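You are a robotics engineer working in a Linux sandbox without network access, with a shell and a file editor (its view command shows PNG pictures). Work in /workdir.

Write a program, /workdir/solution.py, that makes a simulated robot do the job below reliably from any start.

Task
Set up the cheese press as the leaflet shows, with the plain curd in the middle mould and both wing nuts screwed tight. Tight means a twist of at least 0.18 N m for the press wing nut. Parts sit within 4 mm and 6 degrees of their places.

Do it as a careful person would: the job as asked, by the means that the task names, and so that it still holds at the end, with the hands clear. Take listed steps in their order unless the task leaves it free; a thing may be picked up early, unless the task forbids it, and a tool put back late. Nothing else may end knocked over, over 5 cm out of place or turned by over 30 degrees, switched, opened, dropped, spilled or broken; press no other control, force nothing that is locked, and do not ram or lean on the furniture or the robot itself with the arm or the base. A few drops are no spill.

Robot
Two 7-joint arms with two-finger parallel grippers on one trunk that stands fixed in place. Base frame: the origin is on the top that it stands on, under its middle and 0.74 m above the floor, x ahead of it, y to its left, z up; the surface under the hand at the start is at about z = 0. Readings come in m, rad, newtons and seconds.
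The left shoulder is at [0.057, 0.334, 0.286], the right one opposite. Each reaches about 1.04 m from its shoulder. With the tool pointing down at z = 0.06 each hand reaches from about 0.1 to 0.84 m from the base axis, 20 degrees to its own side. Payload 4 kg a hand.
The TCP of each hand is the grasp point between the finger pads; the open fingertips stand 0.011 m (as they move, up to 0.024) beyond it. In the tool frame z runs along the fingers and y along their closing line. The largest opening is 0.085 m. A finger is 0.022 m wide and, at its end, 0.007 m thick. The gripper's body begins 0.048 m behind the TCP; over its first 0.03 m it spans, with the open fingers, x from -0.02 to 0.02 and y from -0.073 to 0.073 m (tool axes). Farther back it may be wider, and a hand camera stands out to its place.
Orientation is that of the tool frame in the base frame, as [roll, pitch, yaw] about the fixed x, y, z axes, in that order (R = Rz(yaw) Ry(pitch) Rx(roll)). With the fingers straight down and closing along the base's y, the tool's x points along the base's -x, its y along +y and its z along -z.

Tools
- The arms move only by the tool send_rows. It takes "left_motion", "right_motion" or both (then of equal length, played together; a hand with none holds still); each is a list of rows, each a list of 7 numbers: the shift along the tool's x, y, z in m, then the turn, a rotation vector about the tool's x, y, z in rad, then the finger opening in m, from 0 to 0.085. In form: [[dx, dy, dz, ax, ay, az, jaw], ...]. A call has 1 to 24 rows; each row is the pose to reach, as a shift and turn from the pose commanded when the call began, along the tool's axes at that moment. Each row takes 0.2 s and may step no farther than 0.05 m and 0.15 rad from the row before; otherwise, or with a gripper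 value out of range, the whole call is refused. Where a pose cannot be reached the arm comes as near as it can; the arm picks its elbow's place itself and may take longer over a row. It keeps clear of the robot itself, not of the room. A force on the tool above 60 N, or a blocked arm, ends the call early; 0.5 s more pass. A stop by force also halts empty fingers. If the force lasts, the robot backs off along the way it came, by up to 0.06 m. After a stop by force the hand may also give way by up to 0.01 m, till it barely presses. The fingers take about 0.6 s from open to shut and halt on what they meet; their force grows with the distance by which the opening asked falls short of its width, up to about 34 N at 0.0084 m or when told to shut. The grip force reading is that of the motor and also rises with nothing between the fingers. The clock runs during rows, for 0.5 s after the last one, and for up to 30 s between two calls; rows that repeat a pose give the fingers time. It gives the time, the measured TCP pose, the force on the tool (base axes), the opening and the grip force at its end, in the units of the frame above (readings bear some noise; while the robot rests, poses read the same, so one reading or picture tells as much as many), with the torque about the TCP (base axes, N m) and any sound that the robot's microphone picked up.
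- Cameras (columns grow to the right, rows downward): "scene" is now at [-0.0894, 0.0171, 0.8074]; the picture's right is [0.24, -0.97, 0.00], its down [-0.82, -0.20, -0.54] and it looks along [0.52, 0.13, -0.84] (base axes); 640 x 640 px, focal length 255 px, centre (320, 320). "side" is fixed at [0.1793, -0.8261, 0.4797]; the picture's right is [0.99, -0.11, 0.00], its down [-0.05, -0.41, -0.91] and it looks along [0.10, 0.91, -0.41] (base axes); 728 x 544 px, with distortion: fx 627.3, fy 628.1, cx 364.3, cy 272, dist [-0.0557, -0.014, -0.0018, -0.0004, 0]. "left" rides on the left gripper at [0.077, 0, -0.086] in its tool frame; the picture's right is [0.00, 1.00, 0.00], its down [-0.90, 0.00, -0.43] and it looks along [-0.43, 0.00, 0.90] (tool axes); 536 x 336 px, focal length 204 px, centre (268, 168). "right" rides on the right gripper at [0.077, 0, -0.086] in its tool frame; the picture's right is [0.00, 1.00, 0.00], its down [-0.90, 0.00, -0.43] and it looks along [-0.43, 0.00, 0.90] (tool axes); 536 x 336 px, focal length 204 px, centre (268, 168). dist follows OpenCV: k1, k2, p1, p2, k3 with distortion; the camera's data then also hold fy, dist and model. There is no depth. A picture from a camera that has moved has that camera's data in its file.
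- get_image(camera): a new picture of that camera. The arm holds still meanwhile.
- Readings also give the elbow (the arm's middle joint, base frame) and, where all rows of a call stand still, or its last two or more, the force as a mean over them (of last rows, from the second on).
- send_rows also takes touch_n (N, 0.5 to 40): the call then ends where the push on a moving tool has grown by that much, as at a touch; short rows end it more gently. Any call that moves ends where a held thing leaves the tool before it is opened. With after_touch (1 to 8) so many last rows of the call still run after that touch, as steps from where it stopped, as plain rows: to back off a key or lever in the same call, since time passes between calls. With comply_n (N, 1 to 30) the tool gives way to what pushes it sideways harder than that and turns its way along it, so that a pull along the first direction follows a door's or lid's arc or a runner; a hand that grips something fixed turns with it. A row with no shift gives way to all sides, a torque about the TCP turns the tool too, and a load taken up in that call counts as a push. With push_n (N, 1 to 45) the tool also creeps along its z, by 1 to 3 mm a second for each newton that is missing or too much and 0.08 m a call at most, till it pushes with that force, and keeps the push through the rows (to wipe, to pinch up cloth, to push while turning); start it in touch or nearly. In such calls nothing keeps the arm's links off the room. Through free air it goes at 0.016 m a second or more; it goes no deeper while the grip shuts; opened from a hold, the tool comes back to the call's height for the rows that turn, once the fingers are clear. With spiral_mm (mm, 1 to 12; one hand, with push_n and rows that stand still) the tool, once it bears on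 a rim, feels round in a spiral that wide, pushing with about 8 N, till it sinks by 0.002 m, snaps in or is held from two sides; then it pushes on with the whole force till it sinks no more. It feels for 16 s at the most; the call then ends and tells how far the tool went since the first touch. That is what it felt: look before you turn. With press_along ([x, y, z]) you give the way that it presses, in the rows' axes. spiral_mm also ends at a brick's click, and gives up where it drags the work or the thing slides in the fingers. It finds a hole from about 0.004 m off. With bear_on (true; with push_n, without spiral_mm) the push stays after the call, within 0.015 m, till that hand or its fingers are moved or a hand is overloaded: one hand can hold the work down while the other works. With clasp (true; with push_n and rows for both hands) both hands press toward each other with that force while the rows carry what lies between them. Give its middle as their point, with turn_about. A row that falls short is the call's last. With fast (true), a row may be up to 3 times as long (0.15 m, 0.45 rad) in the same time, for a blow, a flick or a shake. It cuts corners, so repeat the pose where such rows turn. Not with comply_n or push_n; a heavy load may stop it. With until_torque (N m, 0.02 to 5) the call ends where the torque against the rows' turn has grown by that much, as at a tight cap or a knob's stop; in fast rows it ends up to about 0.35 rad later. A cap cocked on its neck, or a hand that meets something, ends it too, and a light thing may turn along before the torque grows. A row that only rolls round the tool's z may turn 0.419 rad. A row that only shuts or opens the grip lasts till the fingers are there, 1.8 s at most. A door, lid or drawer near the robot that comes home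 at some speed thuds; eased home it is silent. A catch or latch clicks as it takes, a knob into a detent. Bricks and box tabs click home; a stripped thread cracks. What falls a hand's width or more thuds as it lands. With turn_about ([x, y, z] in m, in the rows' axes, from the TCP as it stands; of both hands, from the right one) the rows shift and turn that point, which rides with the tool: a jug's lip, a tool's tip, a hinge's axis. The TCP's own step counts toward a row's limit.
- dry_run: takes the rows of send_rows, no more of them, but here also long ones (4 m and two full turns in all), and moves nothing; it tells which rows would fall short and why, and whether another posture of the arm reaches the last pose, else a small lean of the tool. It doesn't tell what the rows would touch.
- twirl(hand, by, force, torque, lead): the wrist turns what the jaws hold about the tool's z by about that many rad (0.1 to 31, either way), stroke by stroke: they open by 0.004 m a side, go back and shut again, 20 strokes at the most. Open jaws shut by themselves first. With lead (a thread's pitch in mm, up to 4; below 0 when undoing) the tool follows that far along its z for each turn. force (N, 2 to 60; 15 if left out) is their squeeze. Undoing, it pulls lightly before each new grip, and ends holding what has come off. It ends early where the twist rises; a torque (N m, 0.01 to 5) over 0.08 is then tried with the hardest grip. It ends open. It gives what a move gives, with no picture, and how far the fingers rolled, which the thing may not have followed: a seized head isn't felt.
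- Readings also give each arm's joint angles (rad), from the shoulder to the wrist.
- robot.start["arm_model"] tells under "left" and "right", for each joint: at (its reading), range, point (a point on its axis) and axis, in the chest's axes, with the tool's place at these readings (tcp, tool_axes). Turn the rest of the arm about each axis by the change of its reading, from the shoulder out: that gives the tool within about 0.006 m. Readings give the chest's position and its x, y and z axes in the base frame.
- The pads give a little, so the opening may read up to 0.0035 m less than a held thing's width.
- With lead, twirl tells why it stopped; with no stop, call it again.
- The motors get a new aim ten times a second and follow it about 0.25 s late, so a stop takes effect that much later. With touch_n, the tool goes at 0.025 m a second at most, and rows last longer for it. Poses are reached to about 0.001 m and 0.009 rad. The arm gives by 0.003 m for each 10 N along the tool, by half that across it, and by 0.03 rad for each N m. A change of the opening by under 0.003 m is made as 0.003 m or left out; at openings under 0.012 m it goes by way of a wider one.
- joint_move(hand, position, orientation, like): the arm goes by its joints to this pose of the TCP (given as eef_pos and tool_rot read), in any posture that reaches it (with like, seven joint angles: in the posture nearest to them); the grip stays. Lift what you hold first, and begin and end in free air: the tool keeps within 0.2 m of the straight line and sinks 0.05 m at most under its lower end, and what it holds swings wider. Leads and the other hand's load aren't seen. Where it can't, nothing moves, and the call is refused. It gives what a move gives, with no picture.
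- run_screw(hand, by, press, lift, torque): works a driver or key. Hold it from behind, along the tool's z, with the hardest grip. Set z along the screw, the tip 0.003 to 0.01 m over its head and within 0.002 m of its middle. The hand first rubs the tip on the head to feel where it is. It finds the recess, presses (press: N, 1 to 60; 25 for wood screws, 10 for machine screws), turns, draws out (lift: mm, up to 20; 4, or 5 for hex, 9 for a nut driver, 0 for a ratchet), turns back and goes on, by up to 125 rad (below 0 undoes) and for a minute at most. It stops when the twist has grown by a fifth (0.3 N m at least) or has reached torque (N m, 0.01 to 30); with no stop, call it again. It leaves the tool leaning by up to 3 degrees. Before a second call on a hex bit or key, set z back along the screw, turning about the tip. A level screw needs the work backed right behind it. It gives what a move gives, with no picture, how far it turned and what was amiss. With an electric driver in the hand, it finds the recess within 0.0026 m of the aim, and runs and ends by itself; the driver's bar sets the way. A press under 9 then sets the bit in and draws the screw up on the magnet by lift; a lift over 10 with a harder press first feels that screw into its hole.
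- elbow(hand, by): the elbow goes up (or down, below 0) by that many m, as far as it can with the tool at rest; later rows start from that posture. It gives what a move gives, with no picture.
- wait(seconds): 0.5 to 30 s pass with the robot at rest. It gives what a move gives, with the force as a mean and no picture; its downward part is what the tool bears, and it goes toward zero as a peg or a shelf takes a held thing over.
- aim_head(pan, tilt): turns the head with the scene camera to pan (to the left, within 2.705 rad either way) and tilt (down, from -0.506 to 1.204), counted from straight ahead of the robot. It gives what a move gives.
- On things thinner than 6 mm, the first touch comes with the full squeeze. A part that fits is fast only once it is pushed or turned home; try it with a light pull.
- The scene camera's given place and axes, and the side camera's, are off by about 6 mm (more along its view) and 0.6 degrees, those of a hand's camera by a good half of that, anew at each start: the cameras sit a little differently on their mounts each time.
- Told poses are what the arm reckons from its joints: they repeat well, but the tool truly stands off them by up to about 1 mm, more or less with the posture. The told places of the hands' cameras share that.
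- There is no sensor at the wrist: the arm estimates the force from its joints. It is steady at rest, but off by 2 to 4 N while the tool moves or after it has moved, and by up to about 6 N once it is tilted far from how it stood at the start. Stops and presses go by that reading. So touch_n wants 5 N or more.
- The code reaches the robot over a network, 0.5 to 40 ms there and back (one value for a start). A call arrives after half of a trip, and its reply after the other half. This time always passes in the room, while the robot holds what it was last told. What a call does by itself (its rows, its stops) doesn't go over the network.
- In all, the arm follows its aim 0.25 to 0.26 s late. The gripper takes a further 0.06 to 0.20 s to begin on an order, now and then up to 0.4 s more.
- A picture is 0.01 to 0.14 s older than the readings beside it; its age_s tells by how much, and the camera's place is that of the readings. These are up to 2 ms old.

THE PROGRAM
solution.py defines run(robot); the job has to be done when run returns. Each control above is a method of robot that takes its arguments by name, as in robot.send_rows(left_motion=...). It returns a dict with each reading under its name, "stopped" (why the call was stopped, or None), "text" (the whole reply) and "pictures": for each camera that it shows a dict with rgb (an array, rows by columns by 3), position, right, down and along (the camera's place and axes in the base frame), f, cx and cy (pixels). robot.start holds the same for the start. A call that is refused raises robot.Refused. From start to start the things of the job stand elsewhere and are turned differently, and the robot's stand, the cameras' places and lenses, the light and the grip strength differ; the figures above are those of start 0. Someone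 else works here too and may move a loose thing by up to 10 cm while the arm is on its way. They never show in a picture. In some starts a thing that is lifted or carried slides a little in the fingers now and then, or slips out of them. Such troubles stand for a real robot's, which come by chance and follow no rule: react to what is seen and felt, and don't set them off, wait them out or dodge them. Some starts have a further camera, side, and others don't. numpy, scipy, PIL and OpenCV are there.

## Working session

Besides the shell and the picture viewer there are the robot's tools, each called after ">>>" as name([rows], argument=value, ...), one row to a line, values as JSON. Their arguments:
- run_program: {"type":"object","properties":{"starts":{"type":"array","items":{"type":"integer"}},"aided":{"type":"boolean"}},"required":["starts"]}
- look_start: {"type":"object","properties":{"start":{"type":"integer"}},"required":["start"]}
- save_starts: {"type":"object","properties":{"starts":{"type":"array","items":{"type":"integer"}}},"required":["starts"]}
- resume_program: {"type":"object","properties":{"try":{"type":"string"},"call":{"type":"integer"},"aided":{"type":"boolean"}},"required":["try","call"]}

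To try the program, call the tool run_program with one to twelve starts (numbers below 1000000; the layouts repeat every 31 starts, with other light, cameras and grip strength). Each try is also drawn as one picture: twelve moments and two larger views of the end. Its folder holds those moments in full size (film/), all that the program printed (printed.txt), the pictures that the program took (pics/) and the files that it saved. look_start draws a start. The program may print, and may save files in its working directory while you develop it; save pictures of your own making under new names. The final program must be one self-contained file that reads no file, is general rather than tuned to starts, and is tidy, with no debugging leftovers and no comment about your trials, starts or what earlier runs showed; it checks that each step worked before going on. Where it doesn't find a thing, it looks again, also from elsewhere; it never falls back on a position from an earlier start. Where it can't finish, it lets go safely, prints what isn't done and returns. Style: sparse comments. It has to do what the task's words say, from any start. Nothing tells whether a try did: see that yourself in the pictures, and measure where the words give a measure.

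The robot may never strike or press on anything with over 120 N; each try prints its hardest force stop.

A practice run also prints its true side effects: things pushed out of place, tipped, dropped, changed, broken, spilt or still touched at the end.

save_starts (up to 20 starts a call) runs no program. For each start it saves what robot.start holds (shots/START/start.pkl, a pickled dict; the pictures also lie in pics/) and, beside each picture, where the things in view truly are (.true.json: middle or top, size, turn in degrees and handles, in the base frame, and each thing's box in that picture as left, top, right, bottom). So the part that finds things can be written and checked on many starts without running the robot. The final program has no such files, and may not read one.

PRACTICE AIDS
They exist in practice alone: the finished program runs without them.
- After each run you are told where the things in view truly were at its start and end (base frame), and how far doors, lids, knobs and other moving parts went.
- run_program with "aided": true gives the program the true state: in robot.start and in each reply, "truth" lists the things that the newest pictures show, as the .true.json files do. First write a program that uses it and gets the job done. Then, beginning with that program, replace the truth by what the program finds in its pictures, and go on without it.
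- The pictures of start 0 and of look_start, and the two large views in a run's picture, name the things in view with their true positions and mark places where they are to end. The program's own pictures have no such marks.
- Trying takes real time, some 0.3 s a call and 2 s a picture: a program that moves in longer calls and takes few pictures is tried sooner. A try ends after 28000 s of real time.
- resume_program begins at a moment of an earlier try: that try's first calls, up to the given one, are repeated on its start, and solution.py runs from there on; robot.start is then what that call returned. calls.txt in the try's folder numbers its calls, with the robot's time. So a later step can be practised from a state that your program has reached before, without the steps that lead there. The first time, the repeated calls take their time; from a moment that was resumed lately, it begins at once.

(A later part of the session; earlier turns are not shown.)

```bash
cd /workdir; sed -n 288,608p dev/p6_job.py
```

```text
            raise Trouble(f'the {thing.kind.name} is no longer there')

    # ------------------------------------------------------------ planning

    def strain(self, arm, tool, jaw, but=()):
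        """What it costs to have the tool there: little where the arm is at ease and the hand is clear of things."""
        ease = min(arm.ease(tool), arm.ease(tool + Z * 0.07))
        if ease < 0:
            return np.inf
        points = tool(gripper_points(round(jaw, 3)))
        if points[:, 2].min() < -0.5 * MM:
            return np.inf
        room = min(self.clearance(points + Z * z, but) for z in (0, 0.015, 0.035))
        room = min(room, self.room.distance(tool(gripper_points(round(max(0, jaw - 0.007), 3)))))
        memory = sum(12 * np.exp(-np.sum((tool.R - p.R) ** 2) * 4 - np.sum((tool.p - p.p) ** 2) / 0.002) for a, p in self.failed if a is arm)
        return (12 * max(0, 0.35 - ease) + 6 * np.clip(0.3 - arm.ease(aloft(tool)), 0, 1) + max(0, 3 - room / (4 * MM)) ** 2
                + 30 * (room < 0) + 2 * np.linalg.norm(tool.p - arm.shoulder) + memory)

    def release_height(self, tool, jaw):
        """How far above its seat a part must be let go for the fingers to stay clear."""
        points = tool(gripper_points(round(jaw, 3)))
        return next((z for z in np.arange(0, 0.04, 0.5 * MM) if all(t.distance(points + Z * z) > 1.3 * MM for t in self.fitted[1:])), 0.04)

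    def seatings(self, arm, seat, held_at):
        """Cost, turn and last joint's angle for each way round that a part held like this can be seated."""
        kind, found = seat.kind, []
        for spin in SPINS if kind is NUT else spins(kind):
            tool = seat.pose() * Pose(R=turn(spin * Z)) * held_at
            if not kind.long and seat.on_rod:
                tool = tool + Z * (seat.depth + 0.02)
            elif not seat.on_rod:
                tool = tool + Z * max(0.006, seat.depth + 0.01 - HOLDS[kind][1][0][1] * MM)
            cost, roll = self.strain(arm, tool, HOLDS[kind][0] * MM + 0.008, [arm.held]), arm.posture(tool)[6]
            found.append((cost + (kind is NUT) * 2 * abs(roll * arm.side + 2.2), spin, roll))
        return found

    def feasible(self, arm, *tools):
        """Whether the arm gets to these tool poses in turn, by way of the air above them."""
        self.make_way(arm)
        stops = [pose for tool in tools for pose in (aloft(tool), tool, aloft(tool))]
        return arm.reaches([aloft(arm.aim)] + stops[:-1])

    def best(self, options):
        """The cheapest of the options (cost, arm, tool poses, ...); one that the arm would fall short of costs more."""
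        options = sorted(options, key=lambda o: o[0])
        for cost, arm, tools, *rest in options[:14]:
            if cost < options[0][0] + 30 and cost < 60 and self.feasible(arm, *tools):
                return cost, arm, tools, *rest
        return options[0][0] + 30, *options[0][1:]

    def plan(self, thing, seat):
        """Cost, arm, tool poses for taking and for seating, and turn at the seat."""
        kind, found = thing.kind, []
        for arm, (rank, hold) in itertools.product(self.arms, enumerate(HOLDS[kind][1])):
            ends = self.seatings(arm, seat, grasp(kind, hold, 0))
            for spin in spins(kind):
                tool = thing.pose * grasp(kind, hold, spin)
                if kind is WASHER and hold[1] < 0 and abs(tool.R[:, 1] @ self.foot.pose.R[:, 0]) < 0.985:
                    continue  # the fingers would land on the rails that it lies on
                cost, roll = self.strain(arm, tool, opening(HOLDS[kind][0] * MM), [thing]), arm.posture(tool)[6]
                end_cost, end_spin = min((c + 0.2 * abs(r - roll), s) for c, s, r in ends)
                over_seat = aloft(seat.pose() * Pose(R=turn(end_spin * Z)) * grasp(kind, hold, 0))
                found.append((cost + end_cost + 0.7 * rank + 0.1 * abs(abs(roll) - 1.5), arm, (tool, over_seat), end_spin - spin))
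        cost, arm, tools, spin = self.best(found)  #D
        note('  plan', arm.name, 'cost %.1f' % cost, 'lean %.0f' % (180 - tools[0].tilt / DEG), tools[0].p, arm.posture(tools[0])[[1, 3, 5, 6]])  #D
        return cost, arm, tools, spin  #D
        return self.best(found)

    def shift_grasps(self, thing):
        """Cost, arm, tool pose and width of each way to take a part only to move it, with the turn that rights it."""
        kind, pose = thing.kind, thing.pose
        fallen, floor = pose.tilt > FALLEN, self.room.level(thing.middle) + 0.6 * MM
        axis = unit(np.cross(pose.R[:, 2], Z)) if FALLEN < pose.tilt < 170 * DEG else pose.R[:, 1]
        width, z, places = (np.array(v) * MM for v in (WING_TIPS if kind is NUT and fallen else SHIFT_HOLDS[kind]))
        leans = np.array([0, -15, 15, -35, 35, 55][:1 + 2 * fallen if kind is NUT else 6]) * DEG
        safe = np.arctan2(kind.shape.size[1], kind.height) - 18 * DEG
        for arm, spin, lean, x in itertools.product(self.arms, (0, np.pi) if fallen else spins(kind), leans, places):
            R, point = down(np.arctan2(axis[1], axis[0]) - np.pi / 2 + spin, lean), pose(np.array([x, 0, z]))
            if kind is NUT and fallen:
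                point[2] += 1.5 * MM - abs(pose.R[2, 0]) * width / 2
            # A part that lies low is taken near the lower corner of the leaning fingertips.
            sine, cosine, depth = abs(np.sin(lean)), np.cos(lean), point[2] - floor
            corner = np.clip(0.011 - (depth - 4 * MM * cosine) / sine, 0, 0.006) if lean else 0
            beyond = min(4 * MM, (depth - (0.011 - corner) * sine) / cosine)
            tool = Pose(point + (beyond - tip(width)) * R[:, 2] + np.sign(R[2, 0]) * corner * R[:, 0], R)
            cost = self.strain(arm, tool, opening(width), [thing]) + abs(lean) + 50 * abs(x) * kind.long + 6 * max(0, 2 - beyond / MM)
            turns = lean + np.array([40, 25]) * DEG if spin else np.array([68, 55, 40]) * DEG - lean
            for angle in set(turns.clip(0, pose.tilt)) if fallen else (0,):
                left = fallen * (pose.tilt - angle)
                yield cost + 3 * left + np.clip(40 * (left - safe), 0, 12), arm, tool, width, axis * angle

    def plan_shift(self, thing):
        """Cost, arm, tool poses for taking and for setting down, and width, to stand a part up or get it to a free place."""
        kind, pose, found = thing.kind, thing.pose, [(np.inf, None, (None, None), 0)]
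        spots = [p for p in self.room.spots if self.clearance(p + Z * 0.01 + Cylinder.ring(8) * 0.02, [thing]) > 0.029]
        spots = sorted((p for p in spots if np.linalg.norm(p - thing.middle) > 0.03), key=lambda p: np.linalg.norm(p - thing.middle))
        yaws = np.arange(0, 2, 1 if kind.long else 0.25) * np.pi + (self.foot.pose.yaw - pose.yaw) * kind.long
        for cost, arm, tool, width, righting in sorted(self.shift_grasps(thing), key=lambda g: g[0])[:12]:
            part, ends = pose.turned(righting) if pose.tilt > FALLEN else Pose(pose.p, turn(pose.yaw * Z)), []
            for spot, yaw in itertools.product(spots[:12:1 if kind.long else 3], yaws):
                end = part.turned(yaw * Z)
                end = end + (spot - end(kind.shape.middle)) * (1, 1, 0)
                low = np.vstack([end(kind.shape.corners), (end * pose.inv * tool)(pad(width, 1).corners)])[:, 2].min()
                end = end + Z * (spot[2] - low)
                if cost < 60 and self.clearance(end(np.vstack([kind.shape.corners, kind.shape.core])), [thing]) > 0.008:
                    last = end * pose.inv * tool
                    strain = self.strain(arm, last + Z * MM, opening(width), [thing])
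                    ends.append((cost + strain + 2 * np.linalg.norm(last.p - tool.p), arm, (tool, last), width))
            found += sorted(ends, key=lambda e: e[0])[:1]
        cost, arm, (tool, last), width = self.best(found)  #D
        note('  shift', 'cost %.1f' % cost, arm and (arm.name, (pose.inv(tool(tip(width) * Z)) / MM).round(), '%.0f' % (180 - tool.tilt / DEG), last.p, '%.0f' % (180 - last.tilt / DEG)))  #D
        return cost, arm, (tool, last), width  #D
        return self.best(found)

    def gain(self, thing, shift):
        """The room that a part has round its middle after a level shift; negative if it would run into something."""
        points = thing.pose(np.vstack([part[0] for part in thing.shape.fixed])) + Z * 1.5 * MM
        waist = points[np.linalg.norm(points - thing.middle, axis=1) < 0.06]
        gaps = [self.clearance(points + share * shift, [thing]) for share in np.linspace(0, 1, 6)]
        falls = self.room.level(thing.middle + 1.3 * shift) != self.room.level(thing.middle)
        return self.clearance(waist + shift, [thing]) - 0.1 * np.linalg.norm(shift) - (falls or min(gaps) < min(gaps[0], 0.003) - MM)

    def plan_push(self, thing):
        """Cost, arm, and tool poses before and after a push with the side of the fingertips."""
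        found = []
        for way in Cylinder.ring(16):
            behind = thing.middle - way * (((thing.middle - thing.pose(thing.shape.corners)) @ way).max() + 0.016)
            tips, gain = self.room.level(behind + 0.018 * Cylinder.ring(12)).max() + 1.5 * MM, self.gain(thing, way * PUSH)
            for arm, spin in itertools.product(self.arms, (0, np.pi)):
                tool = upright_tool(behind, tips, np.arctan2(way[1], way[0]) + spin, 0.006)
                tools = tool, tool + way * (PUSH + 0.005)
                found.append((max(self.strain(arm, t, 0.006, [thing]) for t in tools) + 600 * (0.03 - gain), arm, tools))
        return self.best(found)

    # ------------------------------------------------------------ picking up

    def take(self, arm, thing, held_at, width):
        kind, tool, jaw = thing.kind, thing.pose * held_at, opening(width)
        up, corners = thing.pose.R[:, 2] if thing.pose.tilt < FALLEN else Z, thing.pose(thing.shape.corners)
        if not arm.reaches([tool]):
            raise Trouble(f'the {kind.name} is out of reach this way')
        thing.misses += 1
        tips = (tool(pad(jaw, 1).corners) @ up).min()
        near = tool + up * ((corners @ up).max() + 0.007 - tips)
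        arm.go(near + Z * max(0, arm.aim.p[2] - near.p[2] - 0.01), jaw)
        blocked = arm.blocked(near)
        self.check_there(thing, arm.look())
        flat = kind is WASHER and corners[:, 2].max() < self.room.level(thing.middle) + 0.0045
        if blocked or arm.blocked(tool + Z * -0.004 * flat, 0.008 if flat else 0.015):
            note('  touched short', (arm.tool.p - tool.p) / MM)  #D
            if (arm.tool.p - tool.p) @ up > 2.5 * MM + max(0, (corners @ up).min() - tips):
                raise Trouble(f'the fingers met something beside the {kind.name}')
            arm.rise(0.8 * MM if flat else 1.2 * MM)
        if kind in CURDS:
            taken = arm.grasp_softly(width)
        else:
            arm.grasp(width - (5 if kind is MOULD else 9) * MM)
            taken = abs(arm.width - width + MM) < 2.8 * MM and arm.grips()
        note('  grip %.1f' % (arm.width / MM), (arm.tool.p - tool.p) / MM, 'F', arm.squeeze, 'jaw %.1f' % (arm.jaw / MM))  #D
        if not taken:
            arm.grasp(max(jaw, arm.width + 0.005))
            raise Trouble(f'the fingers missed the {kind.name}')
        arm.held, arm.grip = thing, held_at.inv + (arm.tool.inv * thing.pose)(held_at.p) * (1, 0, 1)
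        self.failed.pop()
        thing.misses, arm.taken_at = 0, arm.tool
        if self.over_press(thing.middle):
            self.draw_out(arm)
        else:
            try:
                arm.go(arm.aim + up * 0.025, step=0.015)
            except Slip:
                if not arm.grips():  # a light grip can pass for a slip
                    raise

    def approach(self, arm, thing, tool):
        self.failed.append((arm, tool))
        return self.inspect(arm, thing, tool)

    def pick(self, arm, thing, held_at):
        width = HOLDS[thing.kind][0] * MM
        seen = self.approach(arm, thing, thing.pose * held_at)
        before, now = (self.strain(arm, t.pose * held_at, opening(width), [seen]) for t in (thing, seen))
        if seen.kind is not thing.kind or seen.pose.tilt > FALLEN or now > before + 4:
            self.failed.pop()
            raise Trouble(f'the {thing.kind.name} lies otherwise than it seemed')
        self.take(arm, seen, held_at, width)

    def shift(self, thing, neighbours=True):
        """Stands a fallen part up, or gets one that is hard to take to a free place."""
        for looked in (False, True):
            cost, arm, (tool, last), width = self.plan_shift(thing)
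            kind, fallen = thing.kind, thing.pose.tilt > FALLEN
            awkward = cost > 28 + 12 * fallen and (cost > 60 or thing.drags <= thing.misses)
            if awkward and kind.long:
                return self.drag(thing)
            if awkward and fallen and thing.drags < 4:
                if looked:
                    return self.push(thing)
                _, arm, (tool, _) = self.plan_push(thing)
                tool = tool + (thing.middle - tool.p) * (1, 1, 0)
            elif cost > 60:
                break
            elif looked:
                self.failed.append((arm, tool))
                self.travel(arm, tool + Z * 0.06, OPEN)
                self.take(arm, thing, thing.pose.inv * tool, width)
                return self.set_down(arm, last)
            thing = self.approach(arm, thing, tool)
            self.failed.pop()
            if thing.kind is not kind or (thing.pose.tilt > FALLEN) != fallen:
                return None
        thing.misses += 1
        close = [t for t in self.loose if t is not thing and t.distance(thing.pose(thing.shape.corners)) < 0.025]
        if neighbours and close and thing.score > 0.3:
            return self.shift(close[thing.misses % len(close)], False)
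        self.loose.remove(thing)
        raise Trouble(f'the {thing.kind.name} is out of reach')

    def drag(self, thing):
        """Presses the shut fingers on a long part that they can't get round, and slides it to where it has more room."""
        tools = [upright_tool(thing.middle, thing.middle[2] + 0.015, yaw, 0) for yaw in SPINS]
        _, arm, (tool,) = self.best([(self.strain(arm, tool, 0, [thing]), arm, (tool,)) for arm in self.arms for tool in tools])
        thing = self.approach(arm, thing, tool)
        tool = upright_tool(thing.middle, thing.middle[2], tool.yaw + np.pi, 0)
        shift = max((way * length for way in Cylinder.ring(16) for length in (0.025, 0.045, 0.07)), key=lambda s: self.gain(thing, s))
        thing.drags += 1
        self.travel(arm, tool + Z * 0.045, 0)
        if arm.blocked(tool + Z * -0.008, 0.012):
            start = arm.tool
            with contextlib.suppress(Short):
                arm.send(arm.way(arm.aim, arm.aim + shift, 0.004, 1), push_n=min(16, 5 + 3 * thing.drags))
            thing.pose = thing.pose + (arm.tool.p - start.p) * (1, 1, 0)
            note('  dragged', shift / MM, (arm.tool.p - start.p) / MM, arm.force, 'from z %.1f' % ((start.p[2] - tip(0)) / MM))  #D
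        arm.rise(0.04)

    def push(self, thing):
        """Pushes a small part that the fingers can't get round away from what it lies against."""
        cost, arm, (tool, last) = self.plan_push(thing)
        note('  push', arm.name, 'cost %.1f' % cost, tool.p / MM, last.p / MM)  #D
        thing.drags += 1
        self.failed.append((arm, tool))
        if cost < 60:
            self.travel(arm, tool + Z * (thing.kind.height + 0.015), 0.006)
            if not arm.blocked(tool, 0.015):
                arm.blocked(last, 0.015)
                thing.pose = thing.pose + (arm.tool.p - tool.p) * (1, 1, 0) * PUSH / (PUSH + 0.005)
                arm.go(arm.aim + unit(tool.p - last.p) * 0.004)
            note('  pushed', (arm.tool.p - last.p) / MM)  #D
            arm.rise(0.04)

    def set_down(self, arm, tool):
        thing = arm.held
        self.travel(arm, tool + Z * 0.03)
        arm.feel(tool + Z * -0.002, 0.012, 6)
        thing.pose = arm.tool * arm.grip
        self.let_go(arm)
        if thing.pose.tilt < FALLEN:
            thing.pose.R = turn_onto(thing.pose.R[:, 2], Z) @ thing.pose.R
        arm.go(arm.aim + Z * 0.05, step=0.015)
        note('  set down', thing.middle)  #D

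    def let_go(self, arm):
        arm.held = None
        arm.set_jaw(arm.width + 0.011)

    def over_press(self, point):
        return np.all(np.abs(self.foot.pose.inv(point)[:2]) < (0.145, 0.035))

    def draw_out(self, arm):
        """Lifts the held part clear of the rods with little force; where it is fast, it is left there."""
        bottom = (arm.tool * arm.grip)(arm.held.shape.corners)[:, 2].min()
        target = arm.aim + Z * max(0.012, self.foot.pose.p[2] + (ROD_TOP + 8) * MM - bottom)
        for _ in range(4):
            arm.feel(target, 0.025, 8)
            if arm.tool.p[2] > target.p[2] - 0.003:
                return
            if arm.held.kind is not NUT:
                arm.wriggle(arm.aim, -0.004, MM, 8)
        arm.held.pose = arm.tool * arm.grip
        self.let_go(arm)
        raise Trouble('a part is stuck on the press')

    # ------------------------------------------------------------ putting in place

    def measure_grip(self, arm, grip, views):
        """How the part sits in the fingers now, when it sat like grip before."""
        kind, shape, views, pads = arm.held.kind, arm.held.shape, [v.in_hand() for v in views], grip.inv(Z * 0.014)
        if not arm.grips():
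            raise Slip(f'the {kind.name} is not in the fingers')
        kept = fit(shape, grip, views, (0.7, 0.15, 0.5), (0.2, 0.5 if kind.long else 1.5, 0.2), about=pads)
        angles = np.arange(-6, 7) * (1.5 if kind.long else 3) * DEG if kind not in CURDS else [0]
        slid = search(shape, [grip.turned(a * Y, Z * 0.014) for a in angles], views[-1:], lattice(12, 1, (X, Z)))[0][1]
        slid = fit(shape, slid, views[-1:], (1.5, 0.15, 1.5), (0.2, 0.5 if kind in CURDS else 3, 0.2), about=pads)
        a, b = (support(shape, pose, views[-1:]) for pose in (kept, slid))
        note('  in hand %.2f %.2f' % (a, b), *[np.r_[(p(pads) - grip(pads)) / MM, turn_of(p.R @ grip.R.T)[1] / DEG] for p in (kept, slid)], 'w %.1f' % (arm.width / MM))  #D
        arm.grip = slid if b > (1 if kind.long or kind in (MOULD, WASHER) else 1.15) * a + 0.04 else kept
        if kind.long and self.regrips < 3 and (a < 0.45 or np.abs(arm.grip(shape.corners) - grip(shape.corners)).max() > 5 * MM):
            self.regrips += 1
            raise Trouble(f'the {kind.name} has slid in the fingers')

    def sight(self, arm, seat, views):
        """The seat, as this hand's camera finds it from close by."""
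        base, shape = seat.base, seat.base.shape
        if seat.on_rod:
            rods = [part for s in (1, -1) if s * seat.offset[0] >= 0 for part in rod_end(s)]
            shape = Shape(rods + (FOOT.shape.solids[:1] if seat.kind.long else []), gap=1)
        screens = [[(t.shape, t.pose) for t in self.fitted if t is not base] + [(arm.held.shape, v.tool * arm.grip)] for v in views]
        if not seat.on_rod:
            shifts = lattice(7, 0.7)
            merits = sum(scores(shape, base.pose, [v], shifts, 0, s, most=200) for v, s in zip(views, screens))
            note('  coarse', shifts[merits.argmax()] / MM, '%.2f' % (merits.max() / merits[np.linalg.norm(shifts, axis=1) < 1.6 * MM].max()))  #D
            if merits.max() > 1.08 * merits[np.linalg.norm(shifts, axis=1) < 1.6 * MM].max():
                base.pose = base.pose + shifts[merits.argmax()]

        def moved(x):
            return nudge(base.pose, np.r_[x[:3], 0, 0, x[3]], seat.offset)
        x = solve(lambda x: [(v, shape, v.pose.inv * moved(x), s, True) for v, s in zip(views, screens)],
                  (MM, MM, 0.5 * MM, (0.1 if seat.kind.long else 0.001) * DEG), (3, 2, 1.5, 1.25))
        note('  seat', x[:3] / MM, '%.2f' % (x[3] / DEG), 'support', np.array([support(shape, moved(x), [v], s) for v, s in zip(views, screens)]))  #D
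        for v in views: snap('seat ' + seat.kind.name, [v], [(arm.held.shape, v.tool * arm.grip), (shape, moved(x))])  #D
        return seat.pose(moved(x))
```

```bash
cd /workdir; ./lg 2045 "== drain" 60 170; echo ------; ./sh 2070 "== whey" 50
```

```text
  84 == draining plate [0. 0. 4.]
  85   plan left cost 3.4 lean 0 [0.38 0.3  0.03] [0.62 2.26 0.43 0.67]
  92   seen draining plate 0.73 moved [ 0.02  0.22 -0.64] z 6.6 tilt 0.2
  92   there 0.69 support 0.78
  97   there 0.59 support 0.76
  99   grip 53.1 [0.14 0.18 0.27] F 27.2 jaw 43.5
 105   in hand 0.73 0.73 [ 0.18  0.14 -0.1   0.07] [0.08 0.29 0.5  0.64] w 53.1
 108   in hand 0.72 0.73 [ 0.34  0.13 -0.11 -0.25] [ 0.43  0.11 -0.09 -0.4 ] w 53.1
 109    stop stopped in row 4 (left hand): the held thing left the tool; the commanded pose is now the measured one [ 1.9 -0.7 -0.3] [ 0.02  0.18 -0.05]
 117   placed [ 0.24 -1.44  5.97] yaw -0.27 tilt 3.4 judge 0.41
 117   TROUBLE the draining plate does not sit right [(0.0851, 0.0), (0.0851, 0.1)]
 121      steady [0.1 0.1 0.  0. ]
 128   foot 0.73 0.73 [-0.01  0.05  0.  ] -0.05
 130   plan right cost 9.4 lean 3 [ 0.38 -0.    0.07] [0.68 1.85 0.7  0.27]
 137   seen draining plate 0.13 moved [-19.8  -20.64 -11.78] z 30.2 tilt 0.1
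 137   there 0.16 support 0.26
 137   TROUBLE the draining plate is no longer there [(0.0851, 0.1), (0.0851, 0.1)]
 141      steady [0. 0. 0. 0.]
 168 stock [('wooden ', 312, 270, 25, 0, 0.96), ('red bar', 252, 270, 22, 0, 0.89), ('plain c', 424, -387, 21, 0, 0.9), ('chilli ', 415, -295, 22, 0, 0.88), ('mould', 508
 214 stock [('wooden ', 312, 270, 25, 0, 0.96), ('red bar', 252, 270, 22, 0, 0.89), ('plain c', 424, -387, 21, 0, 0.9), ('chilli ', 415, -295, 22, 0, 0.88), ('mould', 508
 214   TROUBLE no draining plate is in sight [(0.0851, 0.1), (0.0851, 0.0)]
 240 stock [('wooden ', 312, 270, 25, 0, 0.96), ('red bar', 252, 270, 22, 0, 0.89), ('plain c', 424, -387, 21, 0, 0.9), ('chilli ', 415, -295, 22, 0, 0.88), ('mould', 508
 296 stock [('wooden ', 312, 270, 25, 0, 0.96), ('red bar', 252, 270, 22, 0, 0.89), ('plain c', 424, -387, 21, 0, 0.9), ('chilli ', 415, -295, 22, 0, 0.88), ('mould', 508
 296   TROUBLE no draining plate is in sight [(0.0851, 0.1), (0.0851, 0.0)]
 322 stock [('wooden ', 312, 270, 25, 0, 0.96), ('red bar', 252, 270, 22, 0, 0.89), ('plain c', 424, -387, 21, 0, 0.9), ('chilli ', 415, -295, 22, 0, 0.88), ('mould', 508
 368 stock [('wooden ', 312, 270, 25, 0, 0.96), ('red bar', 252, 270, 22, 0, 0.89), ('plain c', 424, -387, 21, 0, 0.9), ('chilli ', 415, -295, 22, 0, 0.88), ('mould', 508
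 368   TROUBLE no draining plate is in sight [(0.0851, 0.1), (0.0851, 0.0)]
 394 stock [('wooden ', 312, 270, 25, 0, 0.96), ('red bar', 252, 270, 22, 0, 0.89), ('plain c', 424, -387, 21, 0, 0.9), ('chilli ', 415, -295, 22, 0, 0.88), ('mould', 508
 450 stock [('wooden ', 312, 270, 25, 0, 0.96), ('red bar', 252, 270, 22, 0, 0.89), ('plain c', 424, -387, 21, 0, 0.9), ('chilli ', 415, -295, 22, 0, 0.88), ('mould', 508
 450   TROUBLE no draining plate is in sight [(0.0851, 0.0), (0.0851, 0.1)]
 476 stock [('wooden ', 312, 270, 25, 0, 0.96), ('red bar', 252, 270, 22, 0, 0.89), ('plain c', 424, -387, 21, 0, 0.9), ('chilli ', 415, -295, 22, 0, 0.88), ('mould', 508
 522 stock [('wooden ', 312, 270, 25, 0, 0.96), ('red bar', 252, 270, 22, 0, 0.89), ('plain c', 424, -387, 21, 0, 0.9), ('chilli ', 415, -295, 22, 0, 0.88), ('mould', 508
 522   TROUBLE no draining plate is in sight [(0.0851, 0.0), (0.0851, 0.1)]
 523 end t 1062.3
------
 41 == whey pan [ 0. 0. 24.]
 44 plan left cost 8.8 lean 15 [0.5 0.36 0.03] [0.78 1.85 0.61 1.71]
 50 seen whey pan 0.84 moved [-0.33 0.03 -2.64] z 6.4 tilt 0.4
 57 grip 62.0 [ 0.12 -0.04 0.17] F 35.5 jaw 53.0
 71 enter False [ 0.11 -0.15 128.28] depth 136.5 release 0.0 [ 0.6 -0.3 -2.7]
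 75 down [ 0.21 0.15 -2.32] [ 0.8 -3. 0.5]
 83 placed [ 0.62 -0.09 -0.12] yaw -0.11 tilt 0.9 judge 0.67
 83 == draining plate [0. 0. 4.]
 84 plan left cost 1.9 lean 0 [0.4 0.39 0.03] [0.65 2.18 0.48 1.08]
 91 seen draining plate 0.69 moved [-0.26 -0.07 0.2 ] z 7.2 tilt 0.3
 98 grip 52.8 [-0.09 0.62 -0.29] F 37.1 jaw 43.5
 101 stop stopped in row 5 (left hand): the held thing left the tool [ 0.4 0.4 -1.3] [ 0.03 -0.03 0.06]
 101 TROUBLE stopped in row 5 (left hand): the held thing left the tool 
 125 foot 0.72 0.73 [-0.07 -0.31 0. ] -0.20
 125 retraced [('draining plate', ([372.81, 279.97, 30.51]), 0, 87, (0.48))]
 127 plan right cost 9.9 lean 15 [0.37 0.27 0.05] [0.99 1.19 0.76 0.32]
 136 seen draining plate 0.53 moved [-1.64 -5.88 -2.28] z 20.2 tilt 0.0
 136 TROUBLE the draining plate lies otherwise than it seemed 
 144 dry left (row 5: joint 6, 7 at its end (1 is at the shoulder); short by 0.002 m and 0.052 rad
 145 plan left cost 42.5 lean 0 [0.37 0.27 0.05] [0.58 2.27 0.46 0.72]
 146 dry left (row 5: joint 6, 7 at its end (1 is at the shoulder); short by 0.001 m and 0.122 rad
 147 dry left (row 8: joint 6, 7 at its end (1 is at the shoulder); short by 0.003 m and 0.297 rad
 148 dry left (row 5: joint 6, 7 at its end (1 is at the shoulder); short by 0.002 m and 0.227 rad
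 149 dry left (row 5: joint 6, 7 at its end (1 is at the shoulder); short by 0.002 m and 0.052 rad
 150 dry left (row 5: joint 6, 7 at its end (1 is at the shoulder); short by 0.003 m and 0.297 rad
 151 dry left (row 5: joint 6, 7 at its end (1 is at the shoulder); short by 0.002 m and 0.175 rad
 152 shift cost 8.2 ('left', ([69., -0., 4.]), '15', ([0.47, 0.37, 0.03]), '15')
 158 seen draining plate 0.49 moved [ 3.99 -0.06 0.73] z 21.4 tilt 0.2
 159 dry left (row 6: joint 6, 7 at its end (1 is at the shoulder); short by 0.129 m and 0.0 rad
 160 dry left (row 5: joint 6, 7 at its end (1 is at the shoulder); short by 0.001 m and 0.087 rad
 161 dry left (row 5: joint 6, 7 at its end (1 is at the shoulder); short by 0.001 m and 0.087 rad
 162 dry left (row 5: joint 6, 7 at its end (1 is at the shoulder); short by 0.001 m and 0.122 rad
 163 shift cost 6.2 ('left', ([34., 0., 4.]), '15', ([0.47, 0.34, 0.03]), '15')
 171 grip 53.6 [-0.45 0.19 -0.18] F 38.5 jaw 43.5
 178 set down [0.47 0.3 0.01]
 179 plan left cost 2.0 lean 0 [0.47 0.3 0.03] [0.71 1.96 0.59 0.99]
 185 seen draining plate 0.33 moved [-1.7 11.23 0.86] z 7.8 tilt 0.4
 192 grip 53.2 [-0.29 0.58 -0.19] F 41.9 jaw 43.5
 198 TROUBLE the draining plate has slid in the fingers 
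 204 set down [0.47 0.31 0.02]
 210 foot 0.73 0.74 [ 0.01 -0.38 0. ] -0.20
 211 dry left (row 6: joint 6, 7 at its end (1 is at the shoulder); short by 0.01 m and 1.1 rad
 213 plan right cost 7.1 lean 15 [0.47 0.3 0.04] [1.21 0.72 1.02 0.55]
 219 seen draining plate 0.45 moved [-1.71 -6.32 -3.49] z 5.6 tilt 0.5
 226 grip 52.8 [ 0.4 0.21 -0.03] F 37.6 jaw 43.5
 241 coarse [0.7 0. 0. ] 1.00
 246 enter True [0.29 0.05 7.68] depth 7.0 release 3.5 [ 0.6 -1. 1.1]
 260 coarse [-0.7 7. 0. ] 1.06
 271 enter True [ 0.37 -0.06 7.26] depth 7.0 release 3.0 [1.2 0.3 2.1]
 285 coarse [-0.7 6.3 0. ] 1.01
```

```bash
cd /workdir; cat dev/p5_arm.py; cat dev/p3_parts.py; cat dev/p15_grip.py
```

```text
# ---------------------------------------------------------------- the arms

SHOULDER, UPPER_ARM, FOREARM, WRIST = np.array([0.06, 0.33, 0.2858]), 0.4208, 0.3143, 0.3095
LIMITS = np.array([3.054, 2.2, 3.054, 2.53, 3.054, 2.04, 3.054])
TIGHT = 0.3


def down(yaw, lean=0.0):
    """Fingers down. At yaw 0 the camera is on the robot's side; a lean brings it over the fingertips."""
    return turn(yaw * Z) @ turn(lean * Y) @ np.diag([-1.0, 1, -1])


def between(a, b, shares, laps=0):
    """Poses on the straight way from a to b, with whole extra laps about the upright."""
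    q = Rotation.from_matrix(b.R @ a.R.T).as_quat()
    twist = wrap(2 * np.arctan2(q[2], q[3])) + 2 * np.pi * laps
    swing = turn_of(turn(-twist * Z) @ b.R @ a.R.T)
    return [Pose(a.p + t * (b.p - a.p), turn(t * twist * Z) @ turn(t * swing) @ a.R) for t in shares]


class Arm:
    def __init__(self, robot, name):
        self.robot, self.name, self.side = robot, name, 1 if name == 'left' else -1
        self.shoulder = SHOULDER * (1, self.side, 1)
        self.home = Pose((0.33, 0.56 * self.side, 0.34), down(80 * DEG * self.side))
        self.mount, self.white, self.jaw, self.aim = CAMERA, np.zeros(3), OPEN, Pose()
        self.held = self.grip = self.taken_at = None
        self.read(robot.start)

    def read(self, reply):
        def value(key):
            return np.array(reply[f'{self.name}_{key}'], float)
        self.tool = Pose(value('eef_pos'), Rotation.from_euler('xyz', value('tool_rot')).as_matrix())
        self.force, self.torque, self.joints = value('force'), value('ft_torque'), value('joint angles')
        self.width, self.squeeze, self.elbow = float(value('grip_width')), float(value('finger_force')), value('elbow')
        # The arm rests within half a step of what it was told, so the aim is kept unless the reading rules it out.
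        off, twist = self.aim.p - self.tool.p, turn_of(self.aim.R @ self.tool.R.T)
        known = np.linalg.norm(off) < 2.5 * MM and np.linalg.norm(twist) < DEG
        self.aim = self.tool.turned(known * twist.clip(-0.3 * DEG, 0.3 * DEG)) + known * off.clip(-0.55 * MM, 0.55 * MM)
        return reply.get('stopped')

    def posture(self, tool, swivel=0.3):
        """Joint angles for a tool pose, with the elbow up and a little outward."""
        v = tool(-WRIST * Z) - self.shoulder
        span, u = np.linalg.norm(v).clip(0.15, UPPER_ARM + FOREARM - 1e-4), unit(v)
        up = turn(-self.side * swivel * u) @ unit(Z - u[2] * u)
        along = (UPPER_ARM ** 2 - FOREARM ** 2 + span ** 2) / (2 * span * UPPER_ARM)
        upper, hinge = along * u + np.sqrt(1 - along ** 2) * up, np.cross(up, u)
        frame = np.stack([np.cross(hinge, upper), hinge, upper], 1)
        bend = np.arccos((span ** 2 - UPPER_ARM ** 2 - FOREARM ** 2) / (2 * UPPER_ARM * FOREARM))
        wrist = (frame @ turn(bend * Y)).T @ tool.R @ np.diag([-1.0, -1, 1])
        first, last = (Rotation.from_matrix(m).as_euler('ZYZ') for m in (frame, wrist))
        return np.r_[first, bend, last] * (-self.side, 1, self.side, 1, self.side, 1, self.side)

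    def ease(self, tool):
        """The least angle that a joint has left before its stop or before the arm is straight."""
        q = self.posture(tool)
        return min((LIMITS - np.abs(q) - (0, 0, 0, -0.1, 0, 0, 0.4)).min(), q[3] - 0.35, q[5] - 0.1)

    def laps(self, a, b, roll):
        """The way round from a to b that keeps the last joint, now at roll, within its range."""
        def worst(laps):
            q = np.unwrap([self.posture(p)[6] for p in between(a, b, np.linspace(0, 1, 9), laps)])
            return abs(q[-1] + 2 * np.pi * np.round((roll - q[0]) / (2 * np.pi)))
        return min((0, 1, -1), key=worst)

    def way(self, a, b, step, turn_step, laps=0, gentle=False):
        fine = between(a, b, (0, 0.1), laps)
        size = max(np.linalg.norm(b.p - a.p) / step, 10 * np.linalg.norm(turn_of(fine[1].R @ fine[0].R.T)) / turn_step)
        if not gentle or size < 1:
            count = max(1, int(np.ceil(size)))
            return between(a, b, np.arange(1, count + 1) / count, laps)
        steps = np.r_[0.3, 0.65, np.ones(max(0, int(np.ceil(size - 1.9)))), 0.65, 0.3]
        return between(a, b, np.cumsum(steps) / steps.sum(), laps)

    def rows(self, poses, start, jaw):
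        return {f'{self.name}_motion': [[*(start.inv * p).p.tolist(), *turn_of(start.R.T @ p.R).tolist(), float(jaw)] for p in poses]}

    def send(self, poses, jaw=None, **options):
        """Returns whether a touch or a twist that was asked for ended the call."""
        self.jaw = self.jaw if jaw is None else float(np.clip(jaw, 0, OPEN))
        try:
            reply = self.robot.send_rows(**self.rows(poses, self.aim, self.jaw), **options)
        except self.robot.Refused as refusal:
            raise Trouble(refusal)
        self.aim = poses[-1]
        stopped = self.read(reply)
        if stopped and 'asked' not in stopped: note('   stop', stopped[:150], self.force, self.torque)  #D
        if stopped and not (options and 'asked' in stopped or 'spiral_mm' in options and 'sank' in stopped):
            raise (Slip if 'left the tool' in stopped else Trouble)(stopped)
        if not stopped and (np.linalg.norm(self.tool.p - poses[-1].p) > 0.012 or np.linalg.norm(self.tool.R - poses[-1].R) > 0.1):
            note('   short', (self.tool.p - poses[-1].p) / MM, turn_of(self.tool.R @ poses[-1].R.T) / DEG, poses[-1].p, self.joints)  #D
            raise Short(f'the {self.name} hand fell short')
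        return bool(stopped)

    def follow(self, poses, jaw=None, **options):
        return any(self.send(poses[k:k + 22], jaw, **options) for k in range(0, len(poses), 22))

    def go(self, target, jaw=None, step=0.045, laps=0):
        self.follow(self.way(self.aim, target, step, 0.14, laps, True), jaw)

    def rise(self, height):
        """Goes up; where the robot itself or the arm's length is in the way, by a step toward the middle of the table."""
        top = self.aim.p[2] + height
        for _ in range(2):
            with contextlib.suppress(Short):
                return self.go(self.aim + Z * (top - self.aim.p[2]))
            self.feel(self.aim + 0.045 * unit((0.42 * X - self.aim.p) * (1, 0.5, 0)))
        self.go(self.aim + Z * (top - self.aim.p[2]))

    def roll(self, angle, step, about=None, **options):
        """Turns clockwise, seen from above."""
        angles = np.linspace(0, angle, int(np.ceil(abs(angle) / step)) + 1)[1:]
        return self.follow([self.aim * Pose(R=turn(a * Z)) if about is None else self.aim.turned(-a * Z, about) for a in angles], **options)

    def stroke(self, left, free):
        """Turns what it grips clockwise; returns how far, and whether it got tight.

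        The twist reads differently after each move, so the thing must also stand fast several times running."""
        total, stalls, twist = 0.0, 0, 0.0
        while left > 0.05 or stalls:
            before, asked = self.tool, 0.06 if stalls else left
            stopped = self.roll(asked, 0.14, until_torque=TIGHT)
            angle = asked / 2 - wrap(self.tool.yaw - before.yaw + asked / 2)
            total, left, stalls = total + angle, left - max(angle, 0.02), (stalls + 1) * (stopped and angle < 0.035)
            twist = max(twist, self.twist() - free) if stalls else 0.0
            if stopped or stalls or asked < 0.1: note('      roll', stopped, '%.2f twist %.2f' % (angle, twist))  #D
            if stalls >= (4 if twist > TIGHT else 9):
                return total, True
        return total, False

    def settle(self, target, points, within):
        """Comes at the target anew from above until the points (tool frame) stand right, seen from above."""
        self.go(target)
        for k in range(14):
            if np.linalg.norm((self.tool(points) - target(points))[:, :2], axis=1).max() < within * (1 + k / 10):
                break
            away = turn(k * 2.4 * Z) @ (2.5 * MM, 0, 2 * MM)
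            self.send([target.turned(10 * away * (1, 1, (-1) ** k)) + away, target])
        note('   settle', k, (self.tool(points) - target(points)).ravel() / MM)  #D

    def feel(self, target, speed=0.02, force=7):
        """Moves until it touches something; returns whether it did."""
        return self.follow(self.way(self.aim, target, speed * 0.2, 0.03), touch_n=force)

    def blocked(self, target, speed=0.02):
        """Like feel, but the touch has to show twice, since setting off can pass for one."""
        return self.feel(target, speed) and self.feel(target, speed)

    def held_down(self):
        """Whether what the fingers grip stands up to a light pull."""
        start = self.tool
        if self.feel(start + Z * 0.008, 0.005, 7) and self.force[2] > -4:
            self.feel(self.aim + Z * 0.005, 0.005, 6)
        note('  pulled', (self.tool.p - start.p) / MM, self.force)  #D
        return self.tool.p[2] < start.p[2] + 0.0018

    def wriggle(self, start, depth, radius, force=12):
        """Goes down from the start in small circles, so that an edge can't stay caught on a step."""
        self.follow([start + radius * (k < 20) * turn(k * np.pi / 3 * Z)[:, 0] + -depth * k / 20 * Z for k in range(21)], touch_n=force)

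    def set_jaw(self, jaw):
        self.send([self.aim], jaw)

    def grasp(self, jaw):
        try:
            self.set_jaw(jaw)
        except Slip:
            self.set_jaw(jaw)

    def grasp_softly(self, width):
        """Closes on soft food just far enough to bear it; returns whether it does."""
        for short in (3, 3.8, 4.6, 5.4, 6.4):
            self.grasp(width - short * MM)
            if self.steady(lambda: self.squeeze, 5) > 1.1:
                return True
            self.grasp(width + 0.008)
        return False

    def reaches(self, stops):
        poses, roll = [self.aim], self.joints[6]
        for stop in stops:
            poses += self.way(poses[-1], stop, 0.25, 0.9, self.laps(poses[-1], stop, roll))
            roll = self.posture(stop)[6]
        try:
            reply = self.robot.dry_run(**self.rows(poses[1:25], self.aim, self.jaw))
        except self.robot.Refused:
            note('  dry refused')  #D
            return False
        if reply.get(f'{self.name} hand would fall short'): note('  dry', reply['text'][:260])  #D
        return not reply.get(f'{self.name} hand would fall short')

    @property
    def wound_up(self):
        wrist = unit(self.tool(-WRIST * Z) - self.shoulder)
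        outward = self.side * unit(np.cross(Z, wrist)) @ (self.elbow - self.shoulder)
        return self.joints[1] < 0 or self.joints[5] < 0 or outward < -0.08 or abs(self.joints[0]) > 2.2

    def unwind(self, tool):
        """Goes by its joints to the usual posture; only high above the work."""
        try:
            self.read(self.robot.joint_move(hand=self.name, position=tool.p.tolist(), like=self.posture(tool).tolist(),
                                            orientation=Rotation.from_matrix(tool.R).as_euler('xyz').tolist()))
        except self.robot.Refused:
            self.go(tool, laps=self.laps(self.tool, tool, self.joints[6]))

    def steady(self, reading, count):
        values = []
        for _ in range(count):
            self.read(self.robot.wait(seconds=0.5))
            values.append(reading())
        note('     steady', np.array(values))  #D
        return np.median(values)

    def twist(self):
        """The torque that resists a clockwise turn."""
        return self.steady(lambda: self.torque[2], 3)

    def grips(self):
        return self.width > 1.5 * MM and (self.squeeze > 1 or self.steady(lambda: self.squeeze, 4) > 0.3)

    def look(self):
        self.read(self.robot.wait(seconds=0.5))
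        picture = self.robot.get_image(camera=self.name)['pictures'][self.name]
        picture['n'] = count_picture()  #D
        return View(picture, self.tool, min(self.width, OPEN), self.mount, self.white)


# ---------------------------------------------------------------- the parts

ROD_X, ROD_TOP, THREAD_END, FOOT_TOP, BOSS_X = 128, 160.5, 134.5, 24, 66
BOARD_TOP, FALLEN = 0.008, 40 * DEG


def rod_holes(r, height):
    return [Cylinder(r, -1, height, s * ROD_X, weights=(0, 0, 2)) for s in (1, -1)]


def rod_end(side):
    return [Cylinder(4, ROD_TOP - 22, ROD_TOP - 0.7, side * ROD_X, weights=(0, 1, 1)),
            Cylinder(3.4, ROD_TOP - 0.7, ROD_TOP, side * ROD_X, weights=(0, 0, 2))]


def bar(width, height):
    return Shape([slab(290, width, 0, height, (0.3, 0.3, 1))], rod_holes(5.15, height))


def ring(outer, inner, height, weights, gap):
    return Shape([Cylinder(outer, 0, height, weights=weights)], [Cylinder(inner, -1, height, weights=(0, 0, 1))], gap)


def wing(side):
    outline = (6.5, 1), (17.2, 6.2), (18.6, 14.6), (16.1, 17.7), (11.6, 16.7), (6.5, 9.7)
    return Prism([(side * x, -1.75, z) for x, z in outline], (0, 3.5, 0), (1, 0.5, 1))


class Kind:
    """A sort of part; falls are the tilts and spins (degrees) in which it can lie when it doesn't stand."""

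    def __init__(self, name, count, shape, tint, falls=()):
        self.name, self.count, self.shape, self.tint, self.falls = name, count, shape, np.array(tint), falls
        self.height, self.long = shape.size[2], shape.size[0] > 0.1
        self.round = abs(shape.size[0] - shape.size[1]) < MM
        self.two_way = falls == ON_SIDE or name.endswith('bar')

    def looks(self, pose):
        """The shape to match with pictures: a spring that lies shows its coils rather than its outline."""
        return COILS if self is SPRING and pose.tilt > FALLEN else self.shape


STEEL = (0.18, 0.16, 0.3)
ON_SIDE = [(90, 0)]
CURD = Shape([Cylinder(21, 2.5, 24.4, weights=(0.5, 1, 1)), Cylinder(2, 0, 26, weights=(0, 0, 0))])
FOOT = Kind('foot', 1, Shape([slab(298.6, 98.6, 0, FOOT_TOP - 0.7, (0.3, 0.3, 1))]
                             + [Cylinder(4, FOOT_TOP, ROD_TOP, s * ROD_X, weights=(0.5, 0.3, 1)) for s in (1, -1)]),
            (0.21, 0.10, 0.1))
PAN = Kind('whey pan', 1, Shape([slab(210, 62, 0, 11, (0.3, 0.3, 1))]
                                + [box(s * 105, s * 143, -15, 15, 0, 8, (0.3, 0.3, 1)) for s in (1, -1)],
                                [slab(205, 57, 4, 11, (0.2, 0, 0.3))] + rod_holes(5, 8)), STEEL)
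PLATE = Kind('draining plate', 1, Shape([slab(200, 52.5, 0, 12, (0.3, 0.3, 1))]
                                        + [Cylinder(21.5, 12, 16, s * BOSS_X, weights=(0.5, 0, 0.5)) for s in (1, 0, -1)]),
             (-0.24, 0.52, 0.06))
MOULD = Kind('mould', 3, ring(26, 22.75, 43.1, (0.5, 1, 1), 2), (0.18, 0.09, 0.54), ON_SIDE)
CHILLI = Kind('chilli curd', 1, CURD, (0.51, -0.29, 0.28), ON_SIDE)
PLAIN = Kind('plain curd', 1, CURD, (0.26, -0.06, 0.4), ON_SIDE)
HERB = Kind('herb curd', 1, CURD, (0.12, -0.20, 0.38), ON_SIDE)
FOLLOWER = Kind('follower', 3, Shape([Cylinder(21.85, 0, 11.2, weights=(0.5, 1, 1)), Cylinder(9.75, 11.2, 31.3, weights=(0.3, 1, 1))]),
                (0.46, -0.31, 0.19), [(120, 0), (180, 0)])
WOOD_BAR = Kind('wooden bar', 1, bar(30, 14), (0.44, -0.26, 0.31))
RED_BAR = Kind('red bar', 1, bar(24, 8), (1.0, 0.14, 0.0))
SPRING = Kind('spring', 2, ring(8.05, 5.2, 24, (0.5, 1, 1), 1), STEEL, ON_SIDE)
COILS = Shape(SPRING.shape.solids + [Cylinder(8.05, z, z + 4, weights=(0.8, 0, 0.8)) for z in (2, 10, 18)], SPRING.shape.hollows, 1)
WASHER = Kind('washer', 2, ring(12, 4.45, 2.6, (0.3, 0.3, 1), 1), (0.45, -0.69, -0.09), ON_SIDE)
NUT = Kind('wing nut', 2, Shape([Cylinder(7.2, 0, 10.7, weights=(0.5, 0.5, 1)), wing(1), wing(-1)],
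                                [Cylinder(4.1, -1, 10.7, weights=(0, 0, 1))], 1), STEEL, [(90, 17), (90, -17), (132, 0)])
KINDS = [FOOT, PAN, PLATE, WOOD_BAR, RED_BAR, MOULD, CHILLI, PLAIN, HERB, FOLLOWER, WASHER, SPRING, NUT]

CURDS, SMALL_STEEL = (CHILLI, PLAIN, HERB), (SPRING, NUT)

# The width between the pads, then the ways to hold it, best first: the lean of the tool (degrees), the height of the
# fingertips over the part's underside and their distance from its middle toward the camera (mm).
HOLDS = {PAN: (62, [(25, 1.2, 15), (15, 1.2, 24)]),
         PLATE: (52.5, [(0, 6, 0), (15, 4.5, 0), (-15, 4.5, 0)]),
         MOULD: (52, [(15, 20, 0), (0, 22, 0), (-20, 20, 0), (30, 20, 0)]),
         FOLLOWER: (20, [(15, 15, 0), (0, 16, 0), (-20, 15, 0), (30, 15, 0)]),
         SPRING: (16.5, [(20, 7, 0), (0, 10.5, 0), (-20, 7, 0), (35, 6, 0)]),
         WASHER: (24, [(0, -1.5, 0), (15, -4, 0), (-15, -4, 0), (0, 0.6, 0)]),
         NUT: (15, [(0, 1.5, 0)])}
HOLDS.update({curd: (42, [(0, 13, 0), (15, 11, 0), (-15, 11, 0), (30, 9, 0)]) for curd in CURDS})
HOLDS.update({kind: (width, [(lean, z, aside) for z in (low, 1.2) for lean, aside in ((15, 24), (30, 8), (0, 36))])
              for kind, width, low in ((WOOD_BAR, 30, -3), (RED_BAR, 24, -5))})

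# For parts that are only moved or stood up: the width between the pads, the height of the grip and its places along the part.
SHIFT_HOLDS = {kind: (HOLDS[kind][0], kind.height / 2, [0]) for kind in HOLDS}
SHIFT_HOLDS.update({PAN: (62, 5.5, [0, 40, -40]), PLATE: (52.5, 8, [0, 35, -35, 70, -70]), RED_BAR: (24, 4, [0, 40, -40]),
                    WOOD_BAR: (30, 7, [0, 45, -45, 90, -90]), FOLLOWER: (44, 6, [0]), SPRING: (16.5, 16, [0]),
                    NUT: (3.5, 14.5, [18.5, -18.5])})
WING_TIPS = (39, 14, [0])


# ---------------------------------------------------------------- the gripper (tool frame)

OPEN = 0.085
CAMERA = Pose((0.0767, 0, -0.086), turn(-0.44481 * Y) @ turn(90 * DEG * Z))


def tip(jaw):
    """How far the fingertips stand beyond the TCP."""
    return np.sqrt(0.055 ** 2 - (jaw / 2 - 0.0062) ** 2) - 0.0305


def pad(jaw, side, grow=0.0):
    y, z = jaw / 2 / MM, tip(jaw) / MM
    return box(-11 - grow, 11 + grow, side * (y + 0.3 - grow), side * (y + 6.7 + grow), z - 37.5, z + grow)


def linkage(jaw):
    y, z = jaw / 2 / MM, tip(jaw) / MM
    bodies = [box(-19, 19, -22, 22, -70, -50)]
    for s in (1, -1):
        bodies += [Prism([(-8, s * a, b) for a, b in ((y + 6, z - 3), (y + 14, z - 15), (y + 18, z - 40), (y + 6, z - 40))], (16, 0, 0)),
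                   Prism([(-20, s * a, b) for a, b in ((y + 1, z - 39), (y + 31, z - 39), (y / 3 + 59, -78), (6, -78))], (40, 0, 0))]
    return bodies


def gripper_outline(jaw):
    return [b.corners for b in linkage(jaw) + [pad(jaw, 1, 1), pad(jaw, -1, 1), box(-40, 40, -60, 60, -80, -70)]]


@functools.lru_cache(maxsize=40)
def gripper_points(jaw):
    """Points all over the hand and wrist, for keeping them clear of things."""
    bodies = linkage(jaw) + [pad(jaw, 1, 0.3), pad(jaw, -1, 0.3), box(62, 92, -14, 14, -104, -73), box(30, 75, -12, 12, -125, -88),
                             box(30, 72, -46, 46, -165, -128)]
    points = [part[0] for body in bodies for part in body.edges(5 * MM)] + [body.corners for body in bodies]
    rings = [Cylinder.ring(28) * (0.04 if z > -0.09 else 0.05) + z * Z for z in np.arange(-0.075, -0.36, -0.012)]
    return np.vstack(points + rings)
```

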